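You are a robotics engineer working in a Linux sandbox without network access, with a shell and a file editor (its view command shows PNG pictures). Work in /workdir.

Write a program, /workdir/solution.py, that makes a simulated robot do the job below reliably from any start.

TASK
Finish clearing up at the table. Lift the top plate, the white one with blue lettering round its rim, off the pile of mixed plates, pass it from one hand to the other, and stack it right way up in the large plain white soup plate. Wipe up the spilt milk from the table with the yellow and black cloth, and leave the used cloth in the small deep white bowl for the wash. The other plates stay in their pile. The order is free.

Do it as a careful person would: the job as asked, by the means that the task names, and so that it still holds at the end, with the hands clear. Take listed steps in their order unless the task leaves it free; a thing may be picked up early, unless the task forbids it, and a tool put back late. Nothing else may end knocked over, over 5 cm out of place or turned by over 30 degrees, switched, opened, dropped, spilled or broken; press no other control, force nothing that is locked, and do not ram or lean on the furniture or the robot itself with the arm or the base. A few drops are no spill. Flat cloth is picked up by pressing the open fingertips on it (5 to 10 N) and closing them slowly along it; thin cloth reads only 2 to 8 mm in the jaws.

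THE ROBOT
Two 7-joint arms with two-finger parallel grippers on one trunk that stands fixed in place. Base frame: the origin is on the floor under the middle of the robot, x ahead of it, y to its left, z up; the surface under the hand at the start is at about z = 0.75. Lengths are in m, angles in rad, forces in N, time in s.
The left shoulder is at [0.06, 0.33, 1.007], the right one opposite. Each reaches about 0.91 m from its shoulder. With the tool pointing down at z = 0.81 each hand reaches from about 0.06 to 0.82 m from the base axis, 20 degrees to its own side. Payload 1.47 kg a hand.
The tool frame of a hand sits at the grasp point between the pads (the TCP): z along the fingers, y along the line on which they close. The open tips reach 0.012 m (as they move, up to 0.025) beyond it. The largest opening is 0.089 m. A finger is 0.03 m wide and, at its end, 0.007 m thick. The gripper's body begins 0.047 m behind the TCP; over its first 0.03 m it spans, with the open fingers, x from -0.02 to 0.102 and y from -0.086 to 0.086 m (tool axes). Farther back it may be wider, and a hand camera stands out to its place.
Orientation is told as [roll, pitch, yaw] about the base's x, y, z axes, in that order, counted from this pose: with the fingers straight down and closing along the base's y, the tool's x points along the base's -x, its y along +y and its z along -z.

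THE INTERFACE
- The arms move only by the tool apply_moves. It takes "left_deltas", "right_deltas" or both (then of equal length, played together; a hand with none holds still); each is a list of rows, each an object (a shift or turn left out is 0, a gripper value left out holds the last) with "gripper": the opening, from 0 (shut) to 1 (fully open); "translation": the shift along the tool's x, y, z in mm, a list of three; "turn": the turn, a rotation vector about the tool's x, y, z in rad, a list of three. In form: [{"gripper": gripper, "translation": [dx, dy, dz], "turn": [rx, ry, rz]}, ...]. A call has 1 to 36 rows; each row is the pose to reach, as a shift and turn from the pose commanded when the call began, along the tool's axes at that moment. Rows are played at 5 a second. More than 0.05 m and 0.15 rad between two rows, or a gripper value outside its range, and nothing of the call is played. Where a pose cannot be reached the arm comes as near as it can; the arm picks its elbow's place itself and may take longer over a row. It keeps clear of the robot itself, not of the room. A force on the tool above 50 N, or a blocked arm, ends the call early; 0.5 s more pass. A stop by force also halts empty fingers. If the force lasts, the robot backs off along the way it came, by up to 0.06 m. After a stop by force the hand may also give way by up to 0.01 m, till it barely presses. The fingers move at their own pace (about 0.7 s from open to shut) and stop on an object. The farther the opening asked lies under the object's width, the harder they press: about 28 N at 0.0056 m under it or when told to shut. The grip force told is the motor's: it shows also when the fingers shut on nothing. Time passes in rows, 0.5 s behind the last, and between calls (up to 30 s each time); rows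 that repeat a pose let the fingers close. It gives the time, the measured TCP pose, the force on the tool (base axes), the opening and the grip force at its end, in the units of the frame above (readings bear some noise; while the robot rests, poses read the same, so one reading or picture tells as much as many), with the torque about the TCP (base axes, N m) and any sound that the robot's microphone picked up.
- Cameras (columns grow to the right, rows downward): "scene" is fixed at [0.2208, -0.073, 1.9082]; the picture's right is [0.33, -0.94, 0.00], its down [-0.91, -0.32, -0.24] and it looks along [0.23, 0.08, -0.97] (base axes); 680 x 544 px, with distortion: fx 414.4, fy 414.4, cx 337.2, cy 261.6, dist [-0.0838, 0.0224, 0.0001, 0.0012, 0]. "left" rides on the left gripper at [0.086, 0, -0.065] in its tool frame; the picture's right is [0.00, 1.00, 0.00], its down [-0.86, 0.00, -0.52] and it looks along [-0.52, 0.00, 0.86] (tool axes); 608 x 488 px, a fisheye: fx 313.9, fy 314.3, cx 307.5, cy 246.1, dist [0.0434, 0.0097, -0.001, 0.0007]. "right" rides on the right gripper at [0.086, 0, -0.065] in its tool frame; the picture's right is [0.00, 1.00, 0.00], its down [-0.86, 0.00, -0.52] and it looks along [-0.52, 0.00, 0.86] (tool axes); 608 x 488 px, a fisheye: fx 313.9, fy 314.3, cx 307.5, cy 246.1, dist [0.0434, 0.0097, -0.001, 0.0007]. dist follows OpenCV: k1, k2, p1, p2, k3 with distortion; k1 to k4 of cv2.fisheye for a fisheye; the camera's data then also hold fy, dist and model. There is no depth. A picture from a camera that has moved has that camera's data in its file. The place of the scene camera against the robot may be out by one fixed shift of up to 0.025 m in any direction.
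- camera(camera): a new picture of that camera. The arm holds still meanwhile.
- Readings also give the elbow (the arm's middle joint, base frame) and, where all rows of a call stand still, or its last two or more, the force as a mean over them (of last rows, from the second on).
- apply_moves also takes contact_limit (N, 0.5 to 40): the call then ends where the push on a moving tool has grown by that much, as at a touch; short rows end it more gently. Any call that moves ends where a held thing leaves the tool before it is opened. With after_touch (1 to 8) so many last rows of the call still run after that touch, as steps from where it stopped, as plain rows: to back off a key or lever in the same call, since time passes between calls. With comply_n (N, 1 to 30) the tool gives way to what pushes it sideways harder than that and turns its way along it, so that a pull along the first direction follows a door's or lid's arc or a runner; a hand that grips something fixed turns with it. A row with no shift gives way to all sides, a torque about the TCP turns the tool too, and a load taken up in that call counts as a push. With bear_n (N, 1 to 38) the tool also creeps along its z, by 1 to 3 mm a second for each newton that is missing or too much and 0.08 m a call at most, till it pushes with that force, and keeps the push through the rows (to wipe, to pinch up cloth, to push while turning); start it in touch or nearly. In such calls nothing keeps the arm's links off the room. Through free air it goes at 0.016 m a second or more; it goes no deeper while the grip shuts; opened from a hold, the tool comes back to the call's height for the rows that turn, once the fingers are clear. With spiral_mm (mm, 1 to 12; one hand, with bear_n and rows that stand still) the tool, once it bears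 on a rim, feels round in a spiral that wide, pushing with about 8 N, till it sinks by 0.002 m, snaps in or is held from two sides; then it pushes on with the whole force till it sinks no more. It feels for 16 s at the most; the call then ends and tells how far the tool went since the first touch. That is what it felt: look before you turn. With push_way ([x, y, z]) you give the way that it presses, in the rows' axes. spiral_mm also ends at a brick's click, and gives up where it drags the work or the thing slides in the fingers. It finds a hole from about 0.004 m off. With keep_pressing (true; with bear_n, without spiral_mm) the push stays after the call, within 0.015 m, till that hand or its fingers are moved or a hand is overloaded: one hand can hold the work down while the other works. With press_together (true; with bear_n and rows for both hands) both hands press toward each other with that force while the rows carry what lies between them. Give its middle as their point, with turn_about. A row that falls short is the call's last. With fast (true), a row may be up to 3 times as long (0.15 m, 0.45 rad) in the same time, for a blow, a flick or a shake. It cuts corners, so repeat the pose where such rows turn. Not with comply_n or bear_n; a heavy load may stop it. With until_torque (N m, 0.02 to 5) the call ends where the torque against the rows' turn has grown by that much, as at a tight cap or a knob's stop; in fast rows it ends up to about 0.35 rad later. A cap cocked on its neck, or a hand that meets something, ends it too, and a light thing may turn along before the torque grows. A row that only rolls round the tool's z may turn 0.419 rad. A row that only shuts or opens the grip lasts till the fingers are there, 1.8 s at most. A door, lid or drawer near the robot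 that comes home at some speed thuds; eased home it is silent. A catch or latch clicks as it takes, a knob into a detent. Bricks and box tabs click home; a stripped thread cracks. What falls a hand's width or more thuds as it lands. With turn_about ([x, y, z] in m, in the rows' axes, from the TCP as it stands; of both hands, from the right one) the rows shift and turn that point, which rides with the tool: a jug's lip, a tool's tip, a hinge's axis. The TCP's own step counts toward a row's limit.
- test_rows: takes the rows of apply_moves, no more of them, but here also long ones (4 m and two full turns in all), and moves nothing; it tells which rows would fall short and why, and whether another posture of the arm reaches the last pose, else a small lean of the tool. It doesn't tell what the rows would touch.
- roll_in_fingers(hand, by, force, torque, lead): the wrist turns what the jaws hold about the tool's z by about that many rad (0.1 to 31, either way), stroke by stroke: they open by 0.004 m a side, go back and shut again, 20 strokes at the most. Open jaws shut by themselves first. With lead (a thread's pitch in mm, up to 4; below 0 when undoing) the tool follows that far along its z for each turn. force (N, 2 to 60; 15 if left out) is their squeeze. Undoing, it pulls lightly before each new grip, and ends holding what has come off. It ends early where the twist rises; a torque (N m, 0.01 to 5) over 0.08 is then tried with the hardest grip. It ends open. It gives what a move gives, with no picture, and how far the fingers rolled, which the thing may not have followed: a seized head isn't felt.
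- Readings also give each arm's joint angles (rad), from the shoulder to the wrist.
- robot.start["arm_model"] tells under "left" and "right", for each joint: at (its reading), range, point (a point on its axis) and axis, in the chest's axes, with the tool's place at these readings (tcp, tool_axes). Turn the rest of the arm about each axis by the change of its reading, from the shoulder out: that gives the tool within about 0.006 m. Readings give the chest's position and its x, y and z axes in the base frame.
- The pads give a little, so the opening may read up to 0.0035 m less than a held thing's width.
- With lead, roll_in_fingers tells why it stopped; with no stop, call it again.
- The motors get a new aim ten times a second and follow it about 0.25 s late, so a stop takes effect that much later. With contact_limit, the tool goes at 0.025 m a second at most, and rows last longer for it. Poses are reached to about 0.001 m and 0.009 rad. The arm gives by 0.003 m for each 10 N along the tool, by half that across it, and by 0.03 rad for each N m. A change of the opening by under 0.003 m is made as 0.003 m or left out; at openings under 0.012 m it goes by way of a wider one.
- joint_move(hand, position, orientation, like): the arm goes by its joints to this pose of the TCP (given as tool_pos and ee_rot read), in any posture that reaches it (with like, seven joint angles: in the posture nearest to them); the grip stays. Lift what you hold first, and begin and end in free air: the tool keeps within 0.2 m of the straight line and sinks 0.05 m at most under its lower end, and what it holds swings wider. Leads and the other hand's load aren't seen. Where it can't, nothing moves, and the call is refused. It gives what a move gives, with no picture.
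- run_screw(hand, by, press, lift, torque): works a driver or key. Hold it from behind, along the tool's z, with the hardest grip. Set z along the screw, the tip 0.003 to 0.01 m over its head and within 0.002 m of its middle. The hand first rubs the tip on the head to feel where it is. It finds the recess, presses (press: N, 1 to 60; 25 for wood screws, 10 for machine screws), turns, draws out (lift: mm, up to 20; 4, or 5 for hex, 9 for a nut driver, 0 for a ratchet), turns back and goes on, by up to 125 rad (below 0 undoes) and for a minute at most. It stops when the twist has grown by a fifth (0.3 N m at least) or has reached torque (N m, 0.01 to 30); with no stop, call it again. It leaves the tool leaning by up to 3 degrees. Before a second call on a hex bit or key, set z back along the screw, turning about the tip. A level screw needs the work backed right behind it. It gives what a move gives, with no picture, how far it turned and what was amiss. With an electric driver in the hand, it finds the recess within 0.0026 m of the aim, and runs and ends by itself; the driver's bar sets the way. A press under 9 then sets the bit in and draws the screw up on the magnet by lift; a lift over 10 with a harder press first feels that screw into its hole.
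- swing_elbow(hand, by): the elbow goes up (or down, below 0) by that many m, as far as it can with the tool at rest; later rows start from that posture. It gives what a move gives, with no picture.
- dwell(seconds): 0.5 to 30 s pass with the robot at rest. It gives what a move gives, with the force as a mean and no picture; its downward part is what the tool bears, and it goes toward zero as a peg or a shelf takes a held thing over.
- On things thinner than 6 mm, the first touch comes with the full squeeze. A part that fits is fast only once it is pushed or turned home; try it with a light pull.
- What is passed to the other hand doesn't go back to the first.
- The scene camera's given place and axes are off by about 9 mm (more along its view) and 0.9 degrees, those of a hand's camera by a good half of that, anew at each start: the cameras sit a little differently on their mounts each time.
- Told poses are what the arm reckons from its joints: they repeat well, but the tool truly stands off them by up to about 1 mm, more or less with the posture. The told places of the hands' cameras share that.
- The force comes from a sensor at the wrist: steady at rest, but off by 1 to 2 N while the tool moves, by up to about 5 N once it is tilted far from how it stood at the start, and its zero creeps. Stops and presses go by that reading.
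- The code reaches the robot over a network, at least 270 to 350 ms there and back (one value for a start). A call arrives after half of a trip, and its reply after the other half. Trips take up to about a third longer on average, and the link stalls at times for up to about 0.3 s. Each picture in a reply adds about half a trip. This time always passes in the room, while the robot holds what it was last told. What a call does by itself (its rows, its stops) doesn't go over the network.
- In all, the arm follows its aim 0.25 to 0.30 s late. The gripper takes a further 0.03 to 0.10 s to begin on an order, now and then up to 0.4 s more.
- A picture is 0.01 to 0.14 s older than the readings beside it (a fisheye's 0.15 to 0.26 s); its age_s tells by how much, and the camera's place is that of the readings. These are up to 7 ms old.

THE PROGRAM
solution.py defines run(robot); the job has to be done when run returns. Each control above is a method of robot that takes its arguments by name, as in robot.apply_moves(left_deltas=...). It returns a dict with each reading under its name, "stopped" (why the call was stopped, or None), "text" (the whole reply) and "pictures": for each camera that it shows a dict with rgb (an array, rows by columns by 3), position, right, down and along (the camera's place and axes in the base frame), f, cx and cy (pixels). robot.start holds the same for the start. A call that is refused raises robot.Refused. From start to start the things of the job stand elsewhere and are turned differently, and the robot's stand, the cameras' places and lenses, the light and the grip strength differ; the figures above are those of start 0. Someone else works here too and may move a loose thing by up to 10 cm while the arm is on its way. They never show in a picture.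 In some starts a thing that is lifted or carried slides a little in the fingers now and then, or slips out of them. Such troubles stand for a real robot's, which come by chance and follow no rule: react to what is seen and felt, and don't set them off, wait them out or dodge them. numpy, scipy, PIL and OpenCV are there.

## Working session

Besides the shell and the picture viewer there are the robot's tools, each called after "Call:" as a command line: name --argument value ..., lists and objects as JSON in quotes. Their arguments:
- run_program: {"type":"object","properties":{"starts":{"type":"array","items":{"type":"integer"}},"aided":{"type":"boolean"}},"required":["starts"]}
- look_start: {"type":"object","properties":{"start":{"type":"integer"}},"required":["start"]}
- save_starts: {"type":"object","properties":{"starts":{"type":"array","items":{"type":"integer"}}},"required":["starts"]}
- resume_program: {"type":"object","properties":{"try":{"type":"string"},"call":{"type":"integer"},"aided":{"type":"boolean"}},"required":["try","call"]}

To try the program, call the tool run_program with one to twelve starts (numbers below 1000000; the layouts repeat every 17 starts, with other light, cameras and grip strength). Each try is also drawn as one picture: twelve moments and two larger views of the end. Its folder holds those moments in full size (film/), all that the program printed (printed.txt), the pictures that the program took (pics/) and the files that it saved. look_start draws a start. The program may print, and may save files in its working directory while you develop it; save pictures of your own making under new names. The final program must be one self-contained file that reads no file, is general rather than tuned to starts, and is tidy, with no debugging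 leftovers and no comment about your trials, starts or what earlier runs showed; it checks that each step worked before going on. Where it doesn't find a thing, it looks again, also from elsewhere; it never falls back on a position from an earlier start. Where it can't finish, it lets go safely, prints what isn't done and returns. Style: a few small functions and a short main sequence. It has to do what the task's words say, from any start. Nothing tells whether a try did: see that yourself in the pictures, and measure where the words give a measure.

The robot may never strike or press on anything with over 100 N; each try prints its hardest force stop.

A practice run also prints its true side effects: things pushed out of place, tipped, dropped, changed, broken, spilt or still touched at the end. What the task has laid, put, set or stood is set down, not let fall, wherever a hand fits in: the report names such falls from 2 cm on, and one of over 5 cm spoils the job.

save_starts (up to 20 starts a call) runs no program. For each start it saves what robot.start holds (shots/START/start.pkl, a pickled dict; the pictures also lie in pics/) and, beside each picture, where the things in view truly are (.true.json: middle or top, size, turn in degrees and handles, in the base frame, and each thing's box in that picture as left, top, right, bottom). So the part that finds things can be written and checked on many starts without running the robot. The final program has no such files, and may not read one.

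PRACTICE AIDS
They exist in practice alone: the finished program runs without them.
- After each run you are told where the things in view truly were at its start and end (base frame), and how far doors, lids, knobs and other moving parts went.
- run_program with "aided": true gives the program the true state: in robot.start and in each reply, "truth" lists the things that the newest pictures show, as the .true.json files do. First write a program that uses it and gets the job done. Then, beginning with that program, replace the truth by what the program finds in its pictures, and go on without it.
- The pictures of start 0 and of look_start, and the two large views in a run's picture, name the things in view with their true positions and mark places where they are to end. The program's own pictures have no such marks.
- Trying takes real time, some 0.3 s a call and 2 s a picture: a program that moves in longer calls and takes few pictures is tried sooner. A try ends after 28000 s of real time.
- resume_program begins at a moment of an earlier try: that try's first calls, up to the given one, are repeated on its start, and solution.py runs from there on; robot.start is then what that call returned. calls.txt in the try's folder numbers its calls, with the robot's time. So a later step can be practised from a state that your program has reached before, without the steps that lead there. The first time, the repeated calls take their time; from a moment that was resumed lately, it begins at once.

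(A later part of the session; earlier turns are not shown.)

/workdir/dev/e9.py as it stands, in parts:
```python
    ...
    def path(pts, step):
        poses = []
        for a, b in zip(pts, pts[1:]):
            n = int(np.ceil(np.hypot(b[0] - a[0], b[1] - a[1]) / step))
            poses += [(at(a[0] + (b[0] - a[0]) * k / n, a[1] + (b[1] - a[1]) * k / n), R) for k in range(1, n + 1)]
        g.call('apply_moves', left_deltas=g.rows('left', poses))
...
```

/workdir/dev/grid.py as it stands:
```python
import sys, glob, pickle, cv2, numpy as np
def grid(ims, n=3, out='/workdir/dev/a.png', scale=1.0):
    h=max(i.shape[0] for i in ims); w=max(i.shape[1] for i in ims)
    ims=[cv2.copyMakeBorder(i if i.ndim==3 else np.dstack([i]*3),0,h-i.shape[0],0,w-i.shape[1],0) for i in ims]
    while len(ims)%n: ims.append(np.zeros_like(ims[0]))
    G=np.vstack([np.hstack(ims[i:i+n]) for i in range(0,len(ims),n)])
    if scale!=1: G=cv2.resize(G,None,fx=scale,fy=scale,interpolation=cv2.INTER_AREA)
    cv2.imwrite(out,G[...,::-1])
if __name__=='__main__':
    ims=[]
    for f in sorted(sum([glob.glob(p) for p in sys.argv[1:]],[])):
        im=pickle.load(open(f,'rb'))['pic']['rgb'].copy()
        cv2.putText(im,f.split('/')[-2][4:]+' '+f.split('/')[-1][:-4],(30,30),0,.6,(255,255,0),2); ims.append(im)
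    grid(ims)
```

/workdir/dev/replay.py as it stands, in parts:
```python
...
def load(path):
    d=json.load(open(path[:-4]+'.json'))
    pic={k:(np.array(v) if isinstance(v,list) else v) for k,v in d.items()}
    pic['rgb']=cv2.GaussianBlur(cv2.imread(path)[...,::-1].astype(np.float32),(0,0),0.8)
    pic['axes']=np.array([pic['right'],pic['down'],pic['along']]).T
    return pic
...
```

Call:
run_program --starts '[509380,571295,640146,688750,741910,812665,877402,951234]'

```text
start 509380: the program ran to its end; ended at 200 s after 85 calls; force stops 0; side effects: none; picture: runs/027_start509380/film.png
truly, at the start (base frame, m): lettered plate middle [0.832, 0.337, 0.821], turned -90.0 degrees; large soup plate middle [0.84, -0.09, 0.769], turned 160.0 degrees; microfibre cloth middle [0.665, -0.187, 0.768], its own corners [[0.556, -0.154, 0.755], [0.665, -0.19, 0.753], [0.713, -0.227, 0.753], [0.667, -0.19, 0.791]], 31% lying open; cereal bowl middle [0.358, -0.274, 0.784], turned -175.0 degrees; hanging loop middle [0.704, -0.255, 0.753]
truly, at the end (base frame, m): lettered plate middle [0.834, -0.099, 0.776], turned -111.0 degrees; large soup plate middle [0.84, -0.09, 0.769], turned 160.0 degrees; microfibre cloth middle [0.36, -0.271, 0.792], its own corners [[0.302, -0.215, 0.841], [0.355, -0.271, 0.787], [0.385, -0.324, 0.787], [0.362, -0.254, 0.829]], 18% lying open; cereal bowl middle [0.358, -0.274, 0.784], turned -175.0 degrees; room door middle [1.068, -0.054, 1.002], turned to 0.0 degrees (shut 0.0, open 85.0); flowered plate middle [0.833, 0.336, 0.813], turned -78.0 degrees; ribbed plate middle [0.832, 0.337, 0.806], turned -115.0 degrees; door handle middle [1.068, 0.231, 1.03], turned to -0.0 degrees (shut 0.0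, open 40.0); ribbed plate middle [0.831, 0.338, 0.8], turned -50.0 degrees; plastic plate middle [0.831, 0.339, 0.794], turned -90.0 degrees; glazed plate middle [0.831, 0.338, 0.784], turned -15.0 degrees; glazed plate middle [0.831, 0.338, 0.775], turned -70.0 degrees; small soup plate middle [0.832, 0.337, 0.766], turned -90.0 degrees
truly, parts that move: room door turns from 0 (shut) to 85 (open) degrees: 0 at the start, 0 to 0 on the way, 0 at the end; door handle turns from 0 (shut) to 40 (open) degrees: -0 at the start, -0 to -0 on the way, -0 at the end
All done.

start 571295: the program ran to its end; ended at 213 s after 85 calls; force stops 0; side effects: none; picture: runs/027_start571295/film.png
truly, at the start (base frame, m): lettered plate middle [0.832, 0.437, 0.821], turned -90.0 degrees; large soup plate middle [0.84, 0.01, 0.769], turned 160.0 degrees; microfibre cloth middle [0.665, -0.087, 0.768], its own corners [[0.556, -0.054, 0.755], [0.665, -0.09, 0.753], [0.713, -0.127, 0.753], [0.667, -0.09, 0.791]], 31% lying open; cereal bowl middle [0.364, -0.315, 0.784], turned 86.0 degrees; hanging loop middle [0.704, -0.155, 0.753]
truly, at the end (base frame, m): lettered plate middle [0.841, 0.01, 0.776], turned -113.0 degrees; large soup plate middle [0.84, 0.01, 0.769], turned 160.0 degrees; microfibre cloth middle [0.367, -0.314, 0.79], its own corners [[0.304, -0.273, 0.836], [0.365, -0.314, 0.784], [0.391, -0.369, 0.795], [0.365, -0.298, 0.825]], 18% lying open; cereal bowl middle [0.364, -0.315, 0.784], turned 86.0 degrees; room door middle [1.068, 0.046, 1.002], turned to 0.0 degrees (shut 0.0, open 85.0); flowered plate middle [0.835, 0.436, 0.813], turned -78.0 degrees; ribbed plate middle [0.834, 0.437, 0.806], turned -115.0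 degrees; ribbed plate middle [0.833, 0.437, 0.8], turned -50.0 degrees; door handle middle [1.068, 0.331, 1.03], turned to -0.0 degrees (shut 0.0, open 40.0); plastic plate middle [0.832, 0.438, 0.794], turned -90.0 degrees; glazed plate middle [0.831, 0.438, 0.784], turned -15.0 degrees; glazed plate middle [0.831, 0.438, 0.775], turned -70.0 degrees; small soup plate middle [0.832, 0.437, 0.766], turned -90.0 degrees
truly, parts that move: room door turns from 0 (shut) to 85 (open) degrees: 0 at the start, 0 to 0 on the way, 0 at the end; door handle turns from 0 (shut) to 40 (open) degrees: -0 at the start, -0 to -0 on the way, -0 at the end
All done.

start 640146: the program ran to its end; ended at 207 s after 85 calls; force stops 0; side effects: none; picture: runs/027_start640146/film.png
truly, at the start (base frame, m): lettered plate middle [0.832, 0.237, 0.821], turned -90.0 degrees; large soup plate middle [0.84, -0.19, 0.769], turned 160.0 degrees; microfibre cloth middle [0.665, -0.287, 0.768], its own corners [[0.556, -0.254, 0.755], [0.665, -0.29, 0.753], [0.713, -0.327, 0.753], [0.667, -0.29, 0.791]], 31% lying open; cereal bowl middle [0.31, -0.465, 0.784], turned -173.0 degrees; hanging loop middle [0.704, -0.355, 0.753]
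truly, at the end (base frame, m): lettered plate middle [0.837, -0.195, 0.776], turned -112.0 degrees; large soup plate middle [0.84, -0.191, 0.769], turned 160.0 degrees; microfibre cloth middle [0.31, -0.464, 0.789], its own corners [[0.278, -0.4, 0.833], [0.302, -0.465, 0.777], [0.315, -0.516, 0.804], [0.304, -0.458, 0.823]], 19% lying open; cereal bowl middle [0.31, -0.465, 0.784], turned -173.0 degrees; room door middle [1.068, -0.154, 1.002], turned to 0.0 degrees (shut 0.0, open 85.0); flowered plate middle [0.832, 0.236, 0.813], turned -78.0 degrees; door handle middle [1.068, 0.131, 1.03], turned to -0.0 degrees (shut 0.0, open 40.0); ribbed plate middle [0.832, 0.237, 0.806], turned -115.0 degrees; ribbed plate middle [0.831, 0.238, 0.8], turned -50.0 degrees; plastic plate middle [0.83, 0.239, 0.794], turned -90.0 degrees; glazed plate middle [0.831, 0.238, 0.784], turned -15.0 degrees; glazed plate middle [0.831, 0.238, 0.775], turned -70.0 degrees; small soup plate middle [0.832, 0.237, 0.766], turned -90.0 degrees
truly, parts that move: room door turns from 0 (shut) to 85 (open) degrees: 0 at the start, 0 to 0 on the way, 0 at the end; door handle turns from 0 (shut) to 40 (open) degrees: -0 at the start, -0 to -0 on the way, -0 at the end
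All done.

start 688750: the program ran to its end; ended at 200 s after 86 calls; force stops 0; side effects: none; picture: runs/027_start688750/film.png
truly, at the start (base frame, m): lettered plate middle [0.832, 0.237, 0.821], turned -90.0 degrees; large soup plate middle [0.84, -0.19, 0.769], turned 160.0 degrees; microfibre cloth middle [0.665, -0.287, 0.768], its own corners [[0.556, -0.254, 0.755], [0.665, -0.29, 0.753], [0.713, -0.327, 0.753], [0.667, -0.29, 0.791]], 31% lying open; cereal bowl middle [0.322, -0.329, 0.784], turned -54.0 degrees
truly, at the end (base frame, m): lettered plate middle [0.836, -0.197, 0.776], turned -111.0 degrees; large soup plate middle [0.84, -0.19, 0.769], turned 160.0 degrees; microfibre cloth middle [0.325, -0.327, 0.79], its own corners [[0.278, -0.27, 0.838], [0.321, -0.325, 0.781], [0.355, -0.382, 0.802], [0.323, -0.321, 0.825]], 19% lying open; cereal bowl middle [0.322, -0.329, 0.784], turned -54.0 degrees; room door middle [1.068, -0.154, 1.002], turned to 0.0 degrees (shut 0.0, open 85.0); flowered plate middle [0.833, 0.236, 0.813], turned -78.0 degrees; door handle middle [1.068, 0.131, 1.03], turned to -0.0 degrees (shut 0.0, open 40.0); ribbed plate middle [0.832, 0.236, 0.806], turned -115.0 degrees; ribbed plate middle [0.832, 0.237, 0.8], turned -50.0 degrees; plastic plate middle [0.831, 0.238, 0.794], turned -90.0 degrees; glazed plate middle [0.831, 0.238, 0.784], turned -15.0 degrees; glazed plate middle [0.831, 0.238, 0.775], turned -70.0 degrees; small soup plate middle [0.832, 0.237, 0.766], turned -90.0 degrees
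truly, parts that move: room door turns from 0 (shut) to 85 (open) degrees: 0 at the start, 0 to 0 on the way, 0 at the end; door handle turns from 0 (shut) to 40 (open) degrees: -0 at the start, -0 to -0 on the way, -0 at the end
All done.

start 741910: the program ran to its end; ended at 201 s after 85 calls; force stops 0; side effects: none; picture: runs/027_start741910/film.png
truly, at the start (base frame, m): lettered plate middle [0.882, 0.287, 0.821], turned -90.0 degrees; large soup plate middle [0.89, -0.14, 0.769], turned 160.0 degrees; microfibre cloth middle [0.715, -0.237, 0.768], its own corners [[0.606, -0.204, 0.755], [0.715, -0.24, 0.753], [0.763, -0.277, 0.753], [0.717, -0.24, 0.791]], 31% lying open; cereal bowl middle [0.5, -0.333, 0.784], turned -151.0 degrees
truly, at the end (base frame, m): lettered plate middle [0.886, -0.145, 0.776], turned -110.0 degrees; large soup plate middle [0.89, -0.141, 0.769], turned 159.0 degrees; microfibre cloth middle [0.502, -0.335, 0.791], its own corners [[0.446, -0.29, 0.827], [0.503, -0.327, 0.781], [0.483, -0.388, 0.785], [0.496, -0.315, 0.825]], 18% lying open; cereal bowl middle [0.499, -0.334, 0.784], turned -151.0 degrees; room door middle [1.118, -0.104, 1.002], turned to 0.0 degrees (shut 0.0, open 85.0); flowered plate middle [0.884, 0.285, 0.813], turned -78.0 degrees; ribbed plate middle [0.883, 0.286, 0.806], turned -115.0 degrees; door handle middle [1.118, 0.181, 1.03], turned to -0.0 degrees (shut 0.0, open 40.0); ribbed plate middle [0.882, 0.287, 0.8], turned -50.0 degrees; plastic plate middle [0.882, 0.288, 0.794], turned -90.0 degrees; glazed plate middle [0.881, 0.288, 0.784], turned -15.0 degrees; glazed plate middle [0.881, 0.288, 0.775], turned -70.0 degrees; small soup plate middle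 [0.882, 0.287, 0.766], turned -90.0 degrees
truly, parts that move: room door turns from 0 (shut) to 85 (open) degrees: 0 at the start, 0 to 0 on the way, 0 at the end; door handle turns from 0 (shut) to 40 (open) degrees: -0 at the start, -0 to -0 on the way, -0 at the end
All done.

start 812665: the program ran to its end; ended at 207 s after 89 calls; force stops 0; side effects: none; picture: runs/027_start812665/film.png
truly, at the start (base frame, m): lettered plate middle [0.882, 0.337, 0.821], turned -90.0 degrees; large soup plate middle [0.89, -0.09, 0.769], turned 160.0 degrees; microfibre cloth middle [0.715, -0.187, 0.768], its own corners [[0.606, -0.154, 0.755], [0.715, -0.19, 0.753], [0.763, -0.227, 0.753], [0.717, -0.19, 0.791]], 31% lying open; cereal bowl middle [0.402, -0.143, 0.784], turned -93.0 degrees; hanging loop middle [0.754, -0.255, 0.753]
truly, at the end (base frame, m): lettered plate middle [0.89, -0.091, 0.776], turned -111.0 degrees; large soup plate middle [0.89, -0.09, 0.769], turned 160.0 degrees; microfibre cloth middle [0.406, -0.142, 0.791], its own corners [[0.331, -0.112, 0.84], [0.406, -0.143, 0.782], [0.415, -0.196, 0.795], [0.403, -0.125, 0.822]], 18% lying open; cereal bowl middle [0.402, -0.143, 0.784], turned -93.0 degrees; room door middle [1.118, -0.054, 1.002], turned to 0.0 degrees (shut 0.0, open 85.0); flowered plate middle [0.882, 0.336, 0.813], turned -79.0 degrees; ribbed plate middle [0.882, 0.337, 0.806], turned -115.0 degrees; door handle middle [1.118, 0.231, 1.03], turned to -0.0 degrees (shut 0.0, open 40.0); ribbed plate middle [0.881, 0.338, 0.8], turned -50.0 degrees; plastic plate middle [0.88, 0.339, 0.794], turned -90.0 degrees; glazed plate middle [0.881, 0.338, 0.784], turned -15.0 degrees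; glazed plate middle [0.881, 0.338, 0.775], turned -70.0 degrees; small soup plate middle [0.882, 0.337, 0.766], turned -90.0 degrees
truly, parts that move: room door turns from 0 (shut) to 85 (open) degrees: 0 at the start, 0 to 0 on the way, 0 at the end; door handle turns from 0 (shut) to 40 (open) degrees: -0 at the start, -0 to -0 on the way, -0 at the end
All done.

start 877402: the program ran to its end; ended at 213 s after 85 calls; force stops 0; side effects: none; picture: runs/027_start877402/film.png
truly, at the start (base frame, m): lettered plate middle [0.832, 0.387, 0.821], turned -90.0 degrees; large soup plate middle [0.84, -0.04, 0.769], turned 160.0 degrees; microfibre cloth middle [0.665, -0.137, 0.768], its own corners [[0.556, -0.104, 0.755], [0.665, -0.14, 0.753], [0.713, -0.177, 0.753], [0.667, -0.14, 0.791]], 31% lying open; cereal bowl middle [0.356, -0.308, 0.784], turned -115.0 degrees; hanging loop middle [0.704, -0.205, 0.753]
truly, at the end (base frame, m): lettered plate middle [0.839, -0.042, 0.776], turned -112.0 degrees; large soup plate middle [0.84, -0.04, 0.769], turned 160.0 degrees; microfibre cloth middle [0.352, -0.306, 0.792], its own corners [[0.284, -0.267, 0.854], [0.341, -0.303, 0.778], [0.36, -0.355, 0.802], [0.344, -0.292, 0.823]], 19% lying open; cereal bowl middle [0.356, -0.308, 0.784], turned -115.0 degrees; room door middle [1.068, -0.004, 1.002], turned to 0.0 degrees (shut 0.0, open 85.0); flowered plate middle [0.833, 0.386, 0.813], turned -79.0 degrees; ribbed plate middle [0.833, 0.386, 0.806], turned -115.0 degrees; door handle middle [1.068, 0.281, 1.03], turned to -0.0 degrees (shut 0.0, open 40.0); ribbed plate middle [0.832, 0.387, 0.8], turned -50.0 degrees; plastic plate middle [0.831, 0.388,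 0.794], turned -90.0 degrees; glazed plate middle [0.831, 0.388, 0.784], turned -15.0 degrees; glazed plate middle [0.831, 0.388, 0.775], turned -70.0 degrees; small soup plate middle [0.832, 0.387, 0.766], turned -90.0 degrees
truly, parts that move: room door turns from 0 (shut) to 85 (open) degrees: 0 at the start, 0 to 0 on the way, 0 at the end; door handle turns from 0 (shut) to 40 (open) degrees: -0 at the start, -0 to -0 on the way, -0 at the end
All done.

start 951234: the program ran to its end; ended at 210 s after 85 calls; force stops 0; side effects: none; picture: runs/027_start951234/film.png
truly, at the start (base frame, m): lettered plate middle [0.832, 0.337, 0.821], turned -90.0 degrees; large soup plate middle [0.84, -0.09, 0.769], turned 160.0 degrees; microfibre cloth middle [0.665, -0.187, 0.768], its own corners [[0.556, -0.154, 0.755], [0.665, -0.19, 0.753], [0.713, -0.227, 0.753], [0.667, -0.19, 0.791]], 31% lying open; cereal bowl middle [0.378, -0.392, 0.784], turned -143.0 degrees; hanging loop middle [0.704, -0.255, 0.753]
truly, at the end (base frame, m): lettered plate middle [0.837, -0.093, 0.776], turned -111.0 degrees; large soup plate middle [0.84, -0.091, 0.769], turned 159.0 degrees; microfibre cloth middle [0.376, -0.392, 0.793], its own corners [[0.385, -0.357, 0.764], [0.366, -0.39, 0.786], [0.41, -0.443, 0.795], [0.377, -0.376, 0.836]], 18% lying open; cereal bowl middle [0.378, -0.392, 0.784], turned -143.0 degrees; room door middle [1.068, -0.054, 1.002], turned to 0.0 degrees (shut 0.0, open 85.0); flowered plate middle [0.833, 0.336, 0.813], turned -78.0 degrees; ribbed plate middle [0.832, 0.337, 0.806], turned -115.0 degrees; door handle middle [1.068, 0.231, 1.03], turned to -0.0 degrees (shut 0.0, open 40.0); ribbed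 plate middle [0.831, 0.337, 0.8], turned -50.0 degrees; plastic plate middle [0.831, 0.339, 0.794], turned -90.0 degrees; glazed plate middle [0.831, 0.338, 0.784], turned -15.0 degrees; glazed plate middle [0.831, 0.338, 0.775], turned -70.0 degrees; small soup plate middle [0.832, 0.337, 0.766], turned -90.0 degrees
truly, parts that move: room door turns from 0 (shut) to 85 (open) degrees: 0 at the start, 0 to 0 on the way, 0 at the end; door handle turns from 0 (shut) to 40 (open) degrees: -0 at the start, -0 to -0 on the way, -0 at the end
All done.
```

```bash
cd /workdir; cat > dev/final_check2.py <<'EOF'
import sys,glob,os,json,cv2,numpy as np
sys.path.insert(0,'dev')
from grid import grid
ims=[]
for run in sorted(glob.glob('runs/02[67]*')):
    names=[n for n in sorted(os.path.basename(p) for p in glob.glob(run+'/pics/*.png')) if not n.startswith('000')]
    first_left=next(i for i,n in enumerate(names) if 'left' in n)
    second_scene=next(i for i,n in enumerate(names) if 'scene' in n and i>first_left+3)
    right=[n for n in names[:second_scene] if 'right' in n]
    ys=[json.load(open(f'{run}/pics/{n[:-4]}.json'))['position'][1] for n in right]
    print(run[9:],len(names),'min y of right views %.2f'%min(ys),' '.join(n[4] for n in names))
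    for n in (right[1],right[-1],right[-2],names[-1]):
        im=cv2.imread(f'{run}/pics/{n}')[...,::-1].copy()
        im=im[60:400,110:510].copy() if 'right' in n else cv2.resize(im,(400,340))
        cv2.putText(im,run[14:]+' '+n[:-4],(5,28),0,1.0,(255,255,0),2); ims.append(im)
grid(ims,8,scale=0.48)
EOF
python dev/final_check2.py; cat runs/02[67]*/printed.txt | sort | uniq -c; for d in runs/02[67]*; do cmp -s $d/solution.py solution.py || echo "differs $d"; done; awk 'length > 120' solution.py
```

```text
start129865 22 min y of right views -0.26 s r r r r r l l l l r r s l r l l r r l l l
start176446 22 min y of right views -0.33 s r r r r r l l l l r r s l r l l r r l l l
start223911 22 min y of right views -0.27 s r r r r r l l l l r r s l r l l r r l l l
start281117 22 min y of right views -0.33 s r r r r r l l l l r r s l r l l r r l l l
start31008 22 min y of right views -0.30 s r r r r r l l l l r r s l r l l r r l l l
start337473 22 min y of right views -0.22 s r r r r r l l l l r r s l r l l r r l l l
start391857 22 min y of right views -0.40 s r r r r r l l l l r r s l r l l r r l l l
start446020 22 min y of right views -0.46 s r r r r r l l l l r r s l r l l r r l l l
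start87211 22 min y of right views -0.30 s r r r r r l l l l r r s l r l l r r l l l
start509380 22 min y of right views -0.31 s r r r r r l l l l r r s l r l l r r l l l
start571295 22 min y of right views -0.33 s r r r r r l l l l r r s l r l l r r l l l
start640146 22 min y of right views -0.51 s r r r r r l l l l r r s l r l l r r l l l
start688750 22 min y of right views -0.34 s r r r r r l l l l r r s l r l l r r l l l
start741910 22 min y of right views -0.34 s r r r r r l l l l r r s l r l l r r l l l
start812665 24 min y of right views -0.22 s r r s l r r r l l l l r r s l r l l r r l l l
start877402 22 min y of right views -0.31 s r r r r r l l l l r r s l r l l r r l l l
start951234 22 min y of right views -0.39 s r r r r r l l l l r r s l r l l r r l l l
     17 All done.
```

View /workdir/dev/a.png

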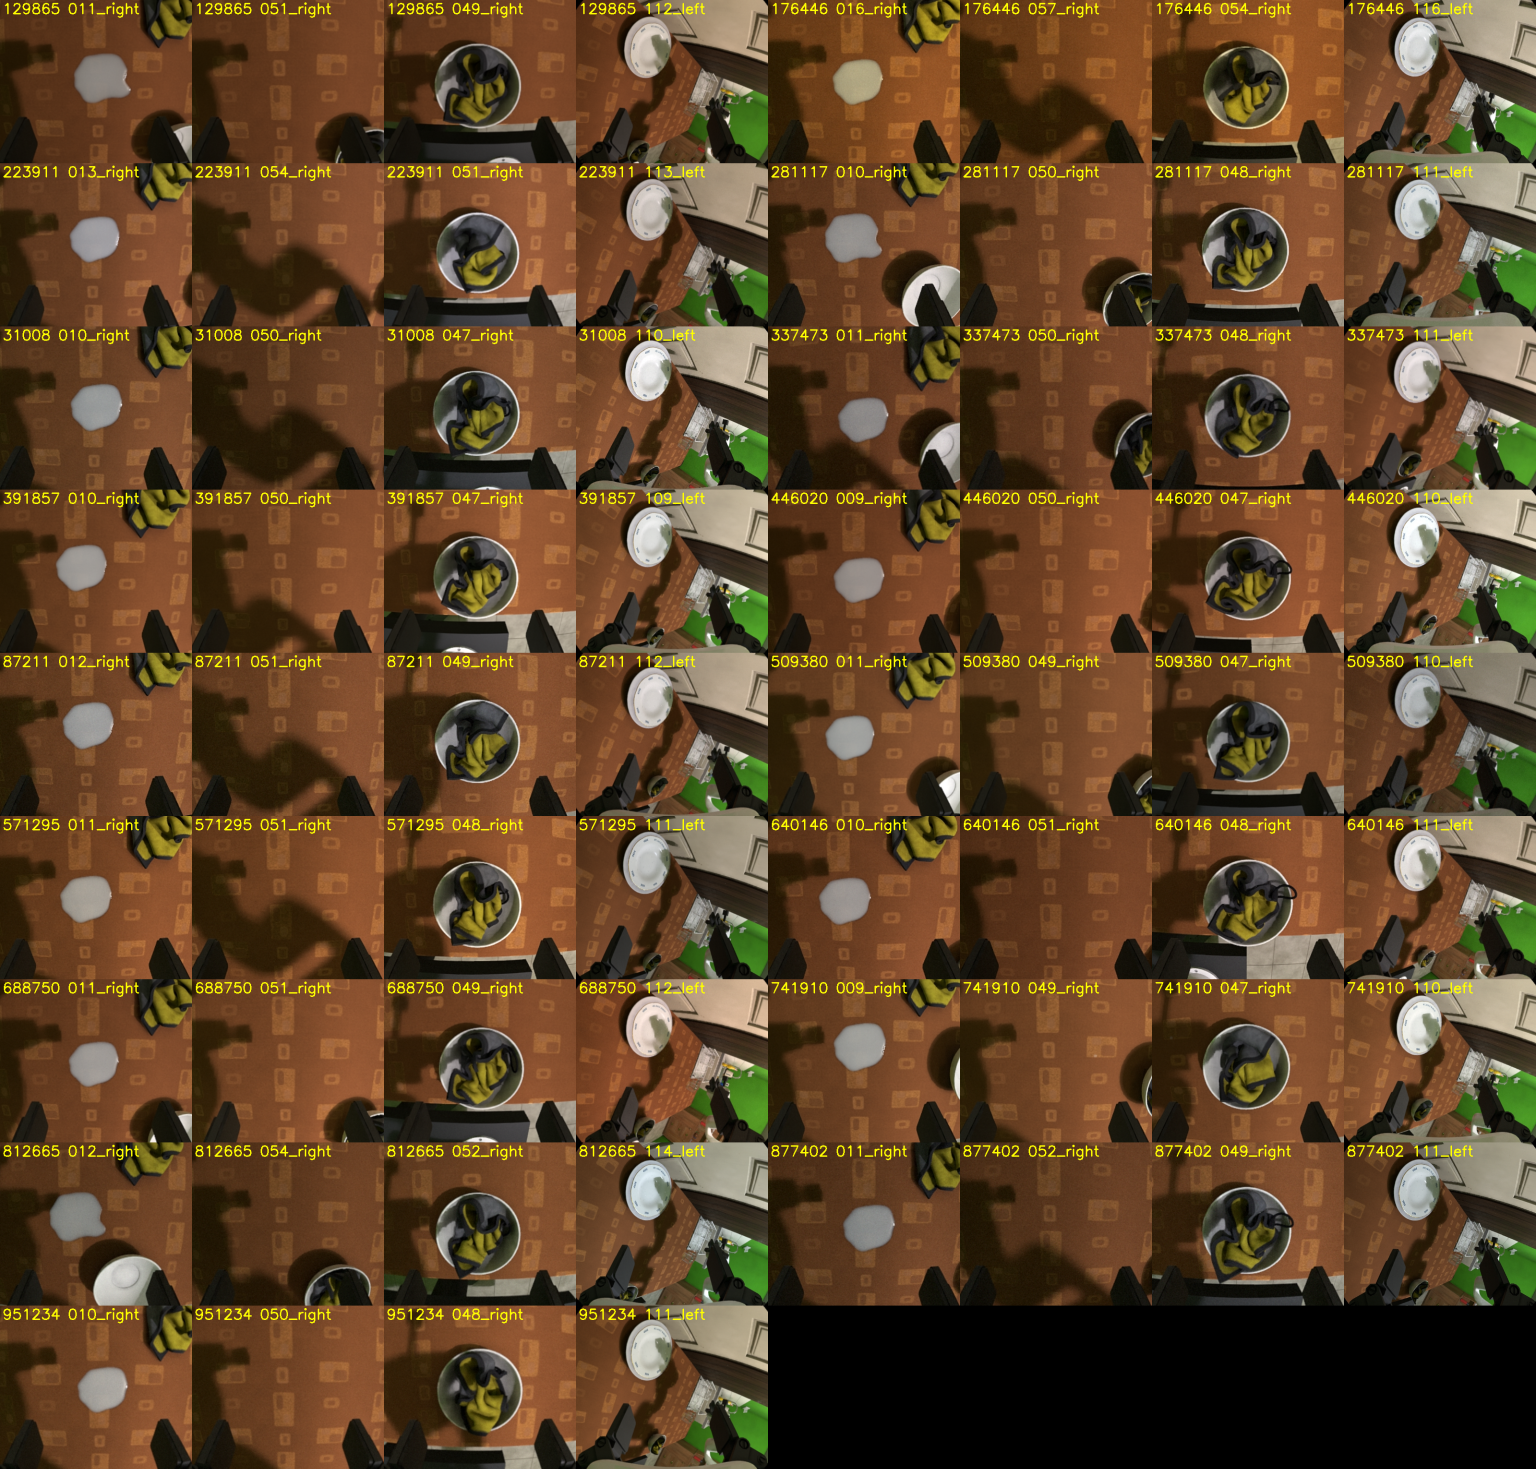

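```bash
cd /workdir; python - <<'EOF'
import cv2,numpy as np
r='runs/027_start741910/pics/'
a=[cv2.resize(cv2.imread(r+n)[130:310,230:470],None,fx=3,fy=3,interpolation=cv2.INTER_CUBIC) for n in ('009_right.png','049_right.png')]
cv2.imwrite('dev/a.png',np.hstack(a))
EOF
```

```text
(no output)
```

View /workdir/dev/a.png

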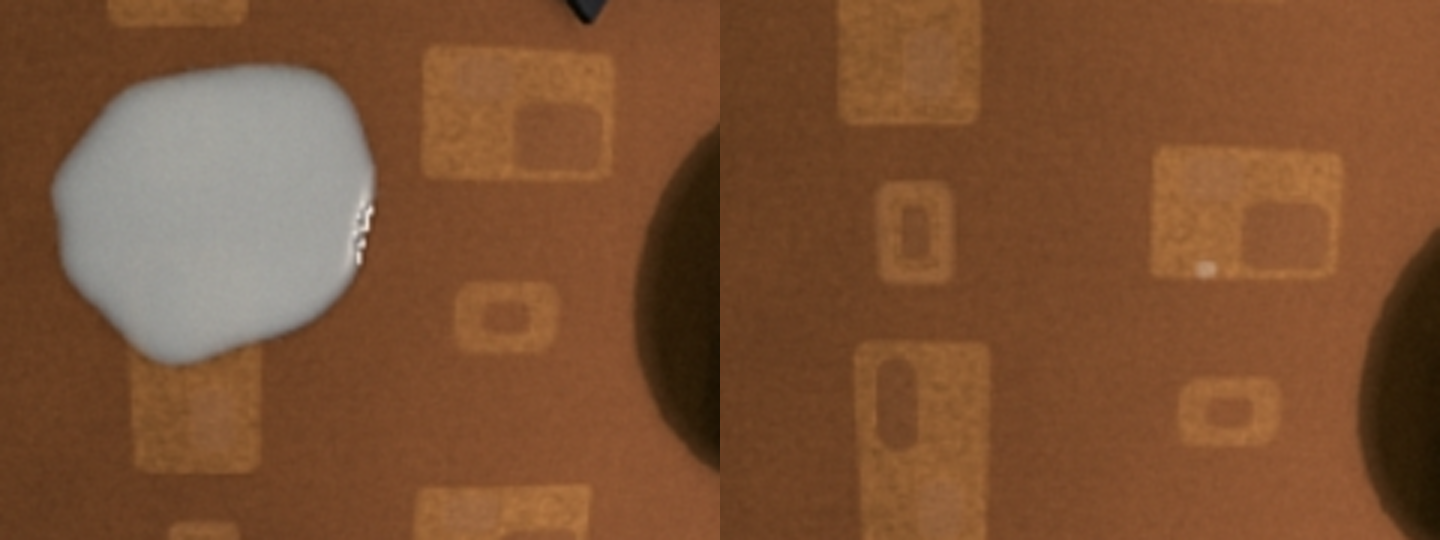

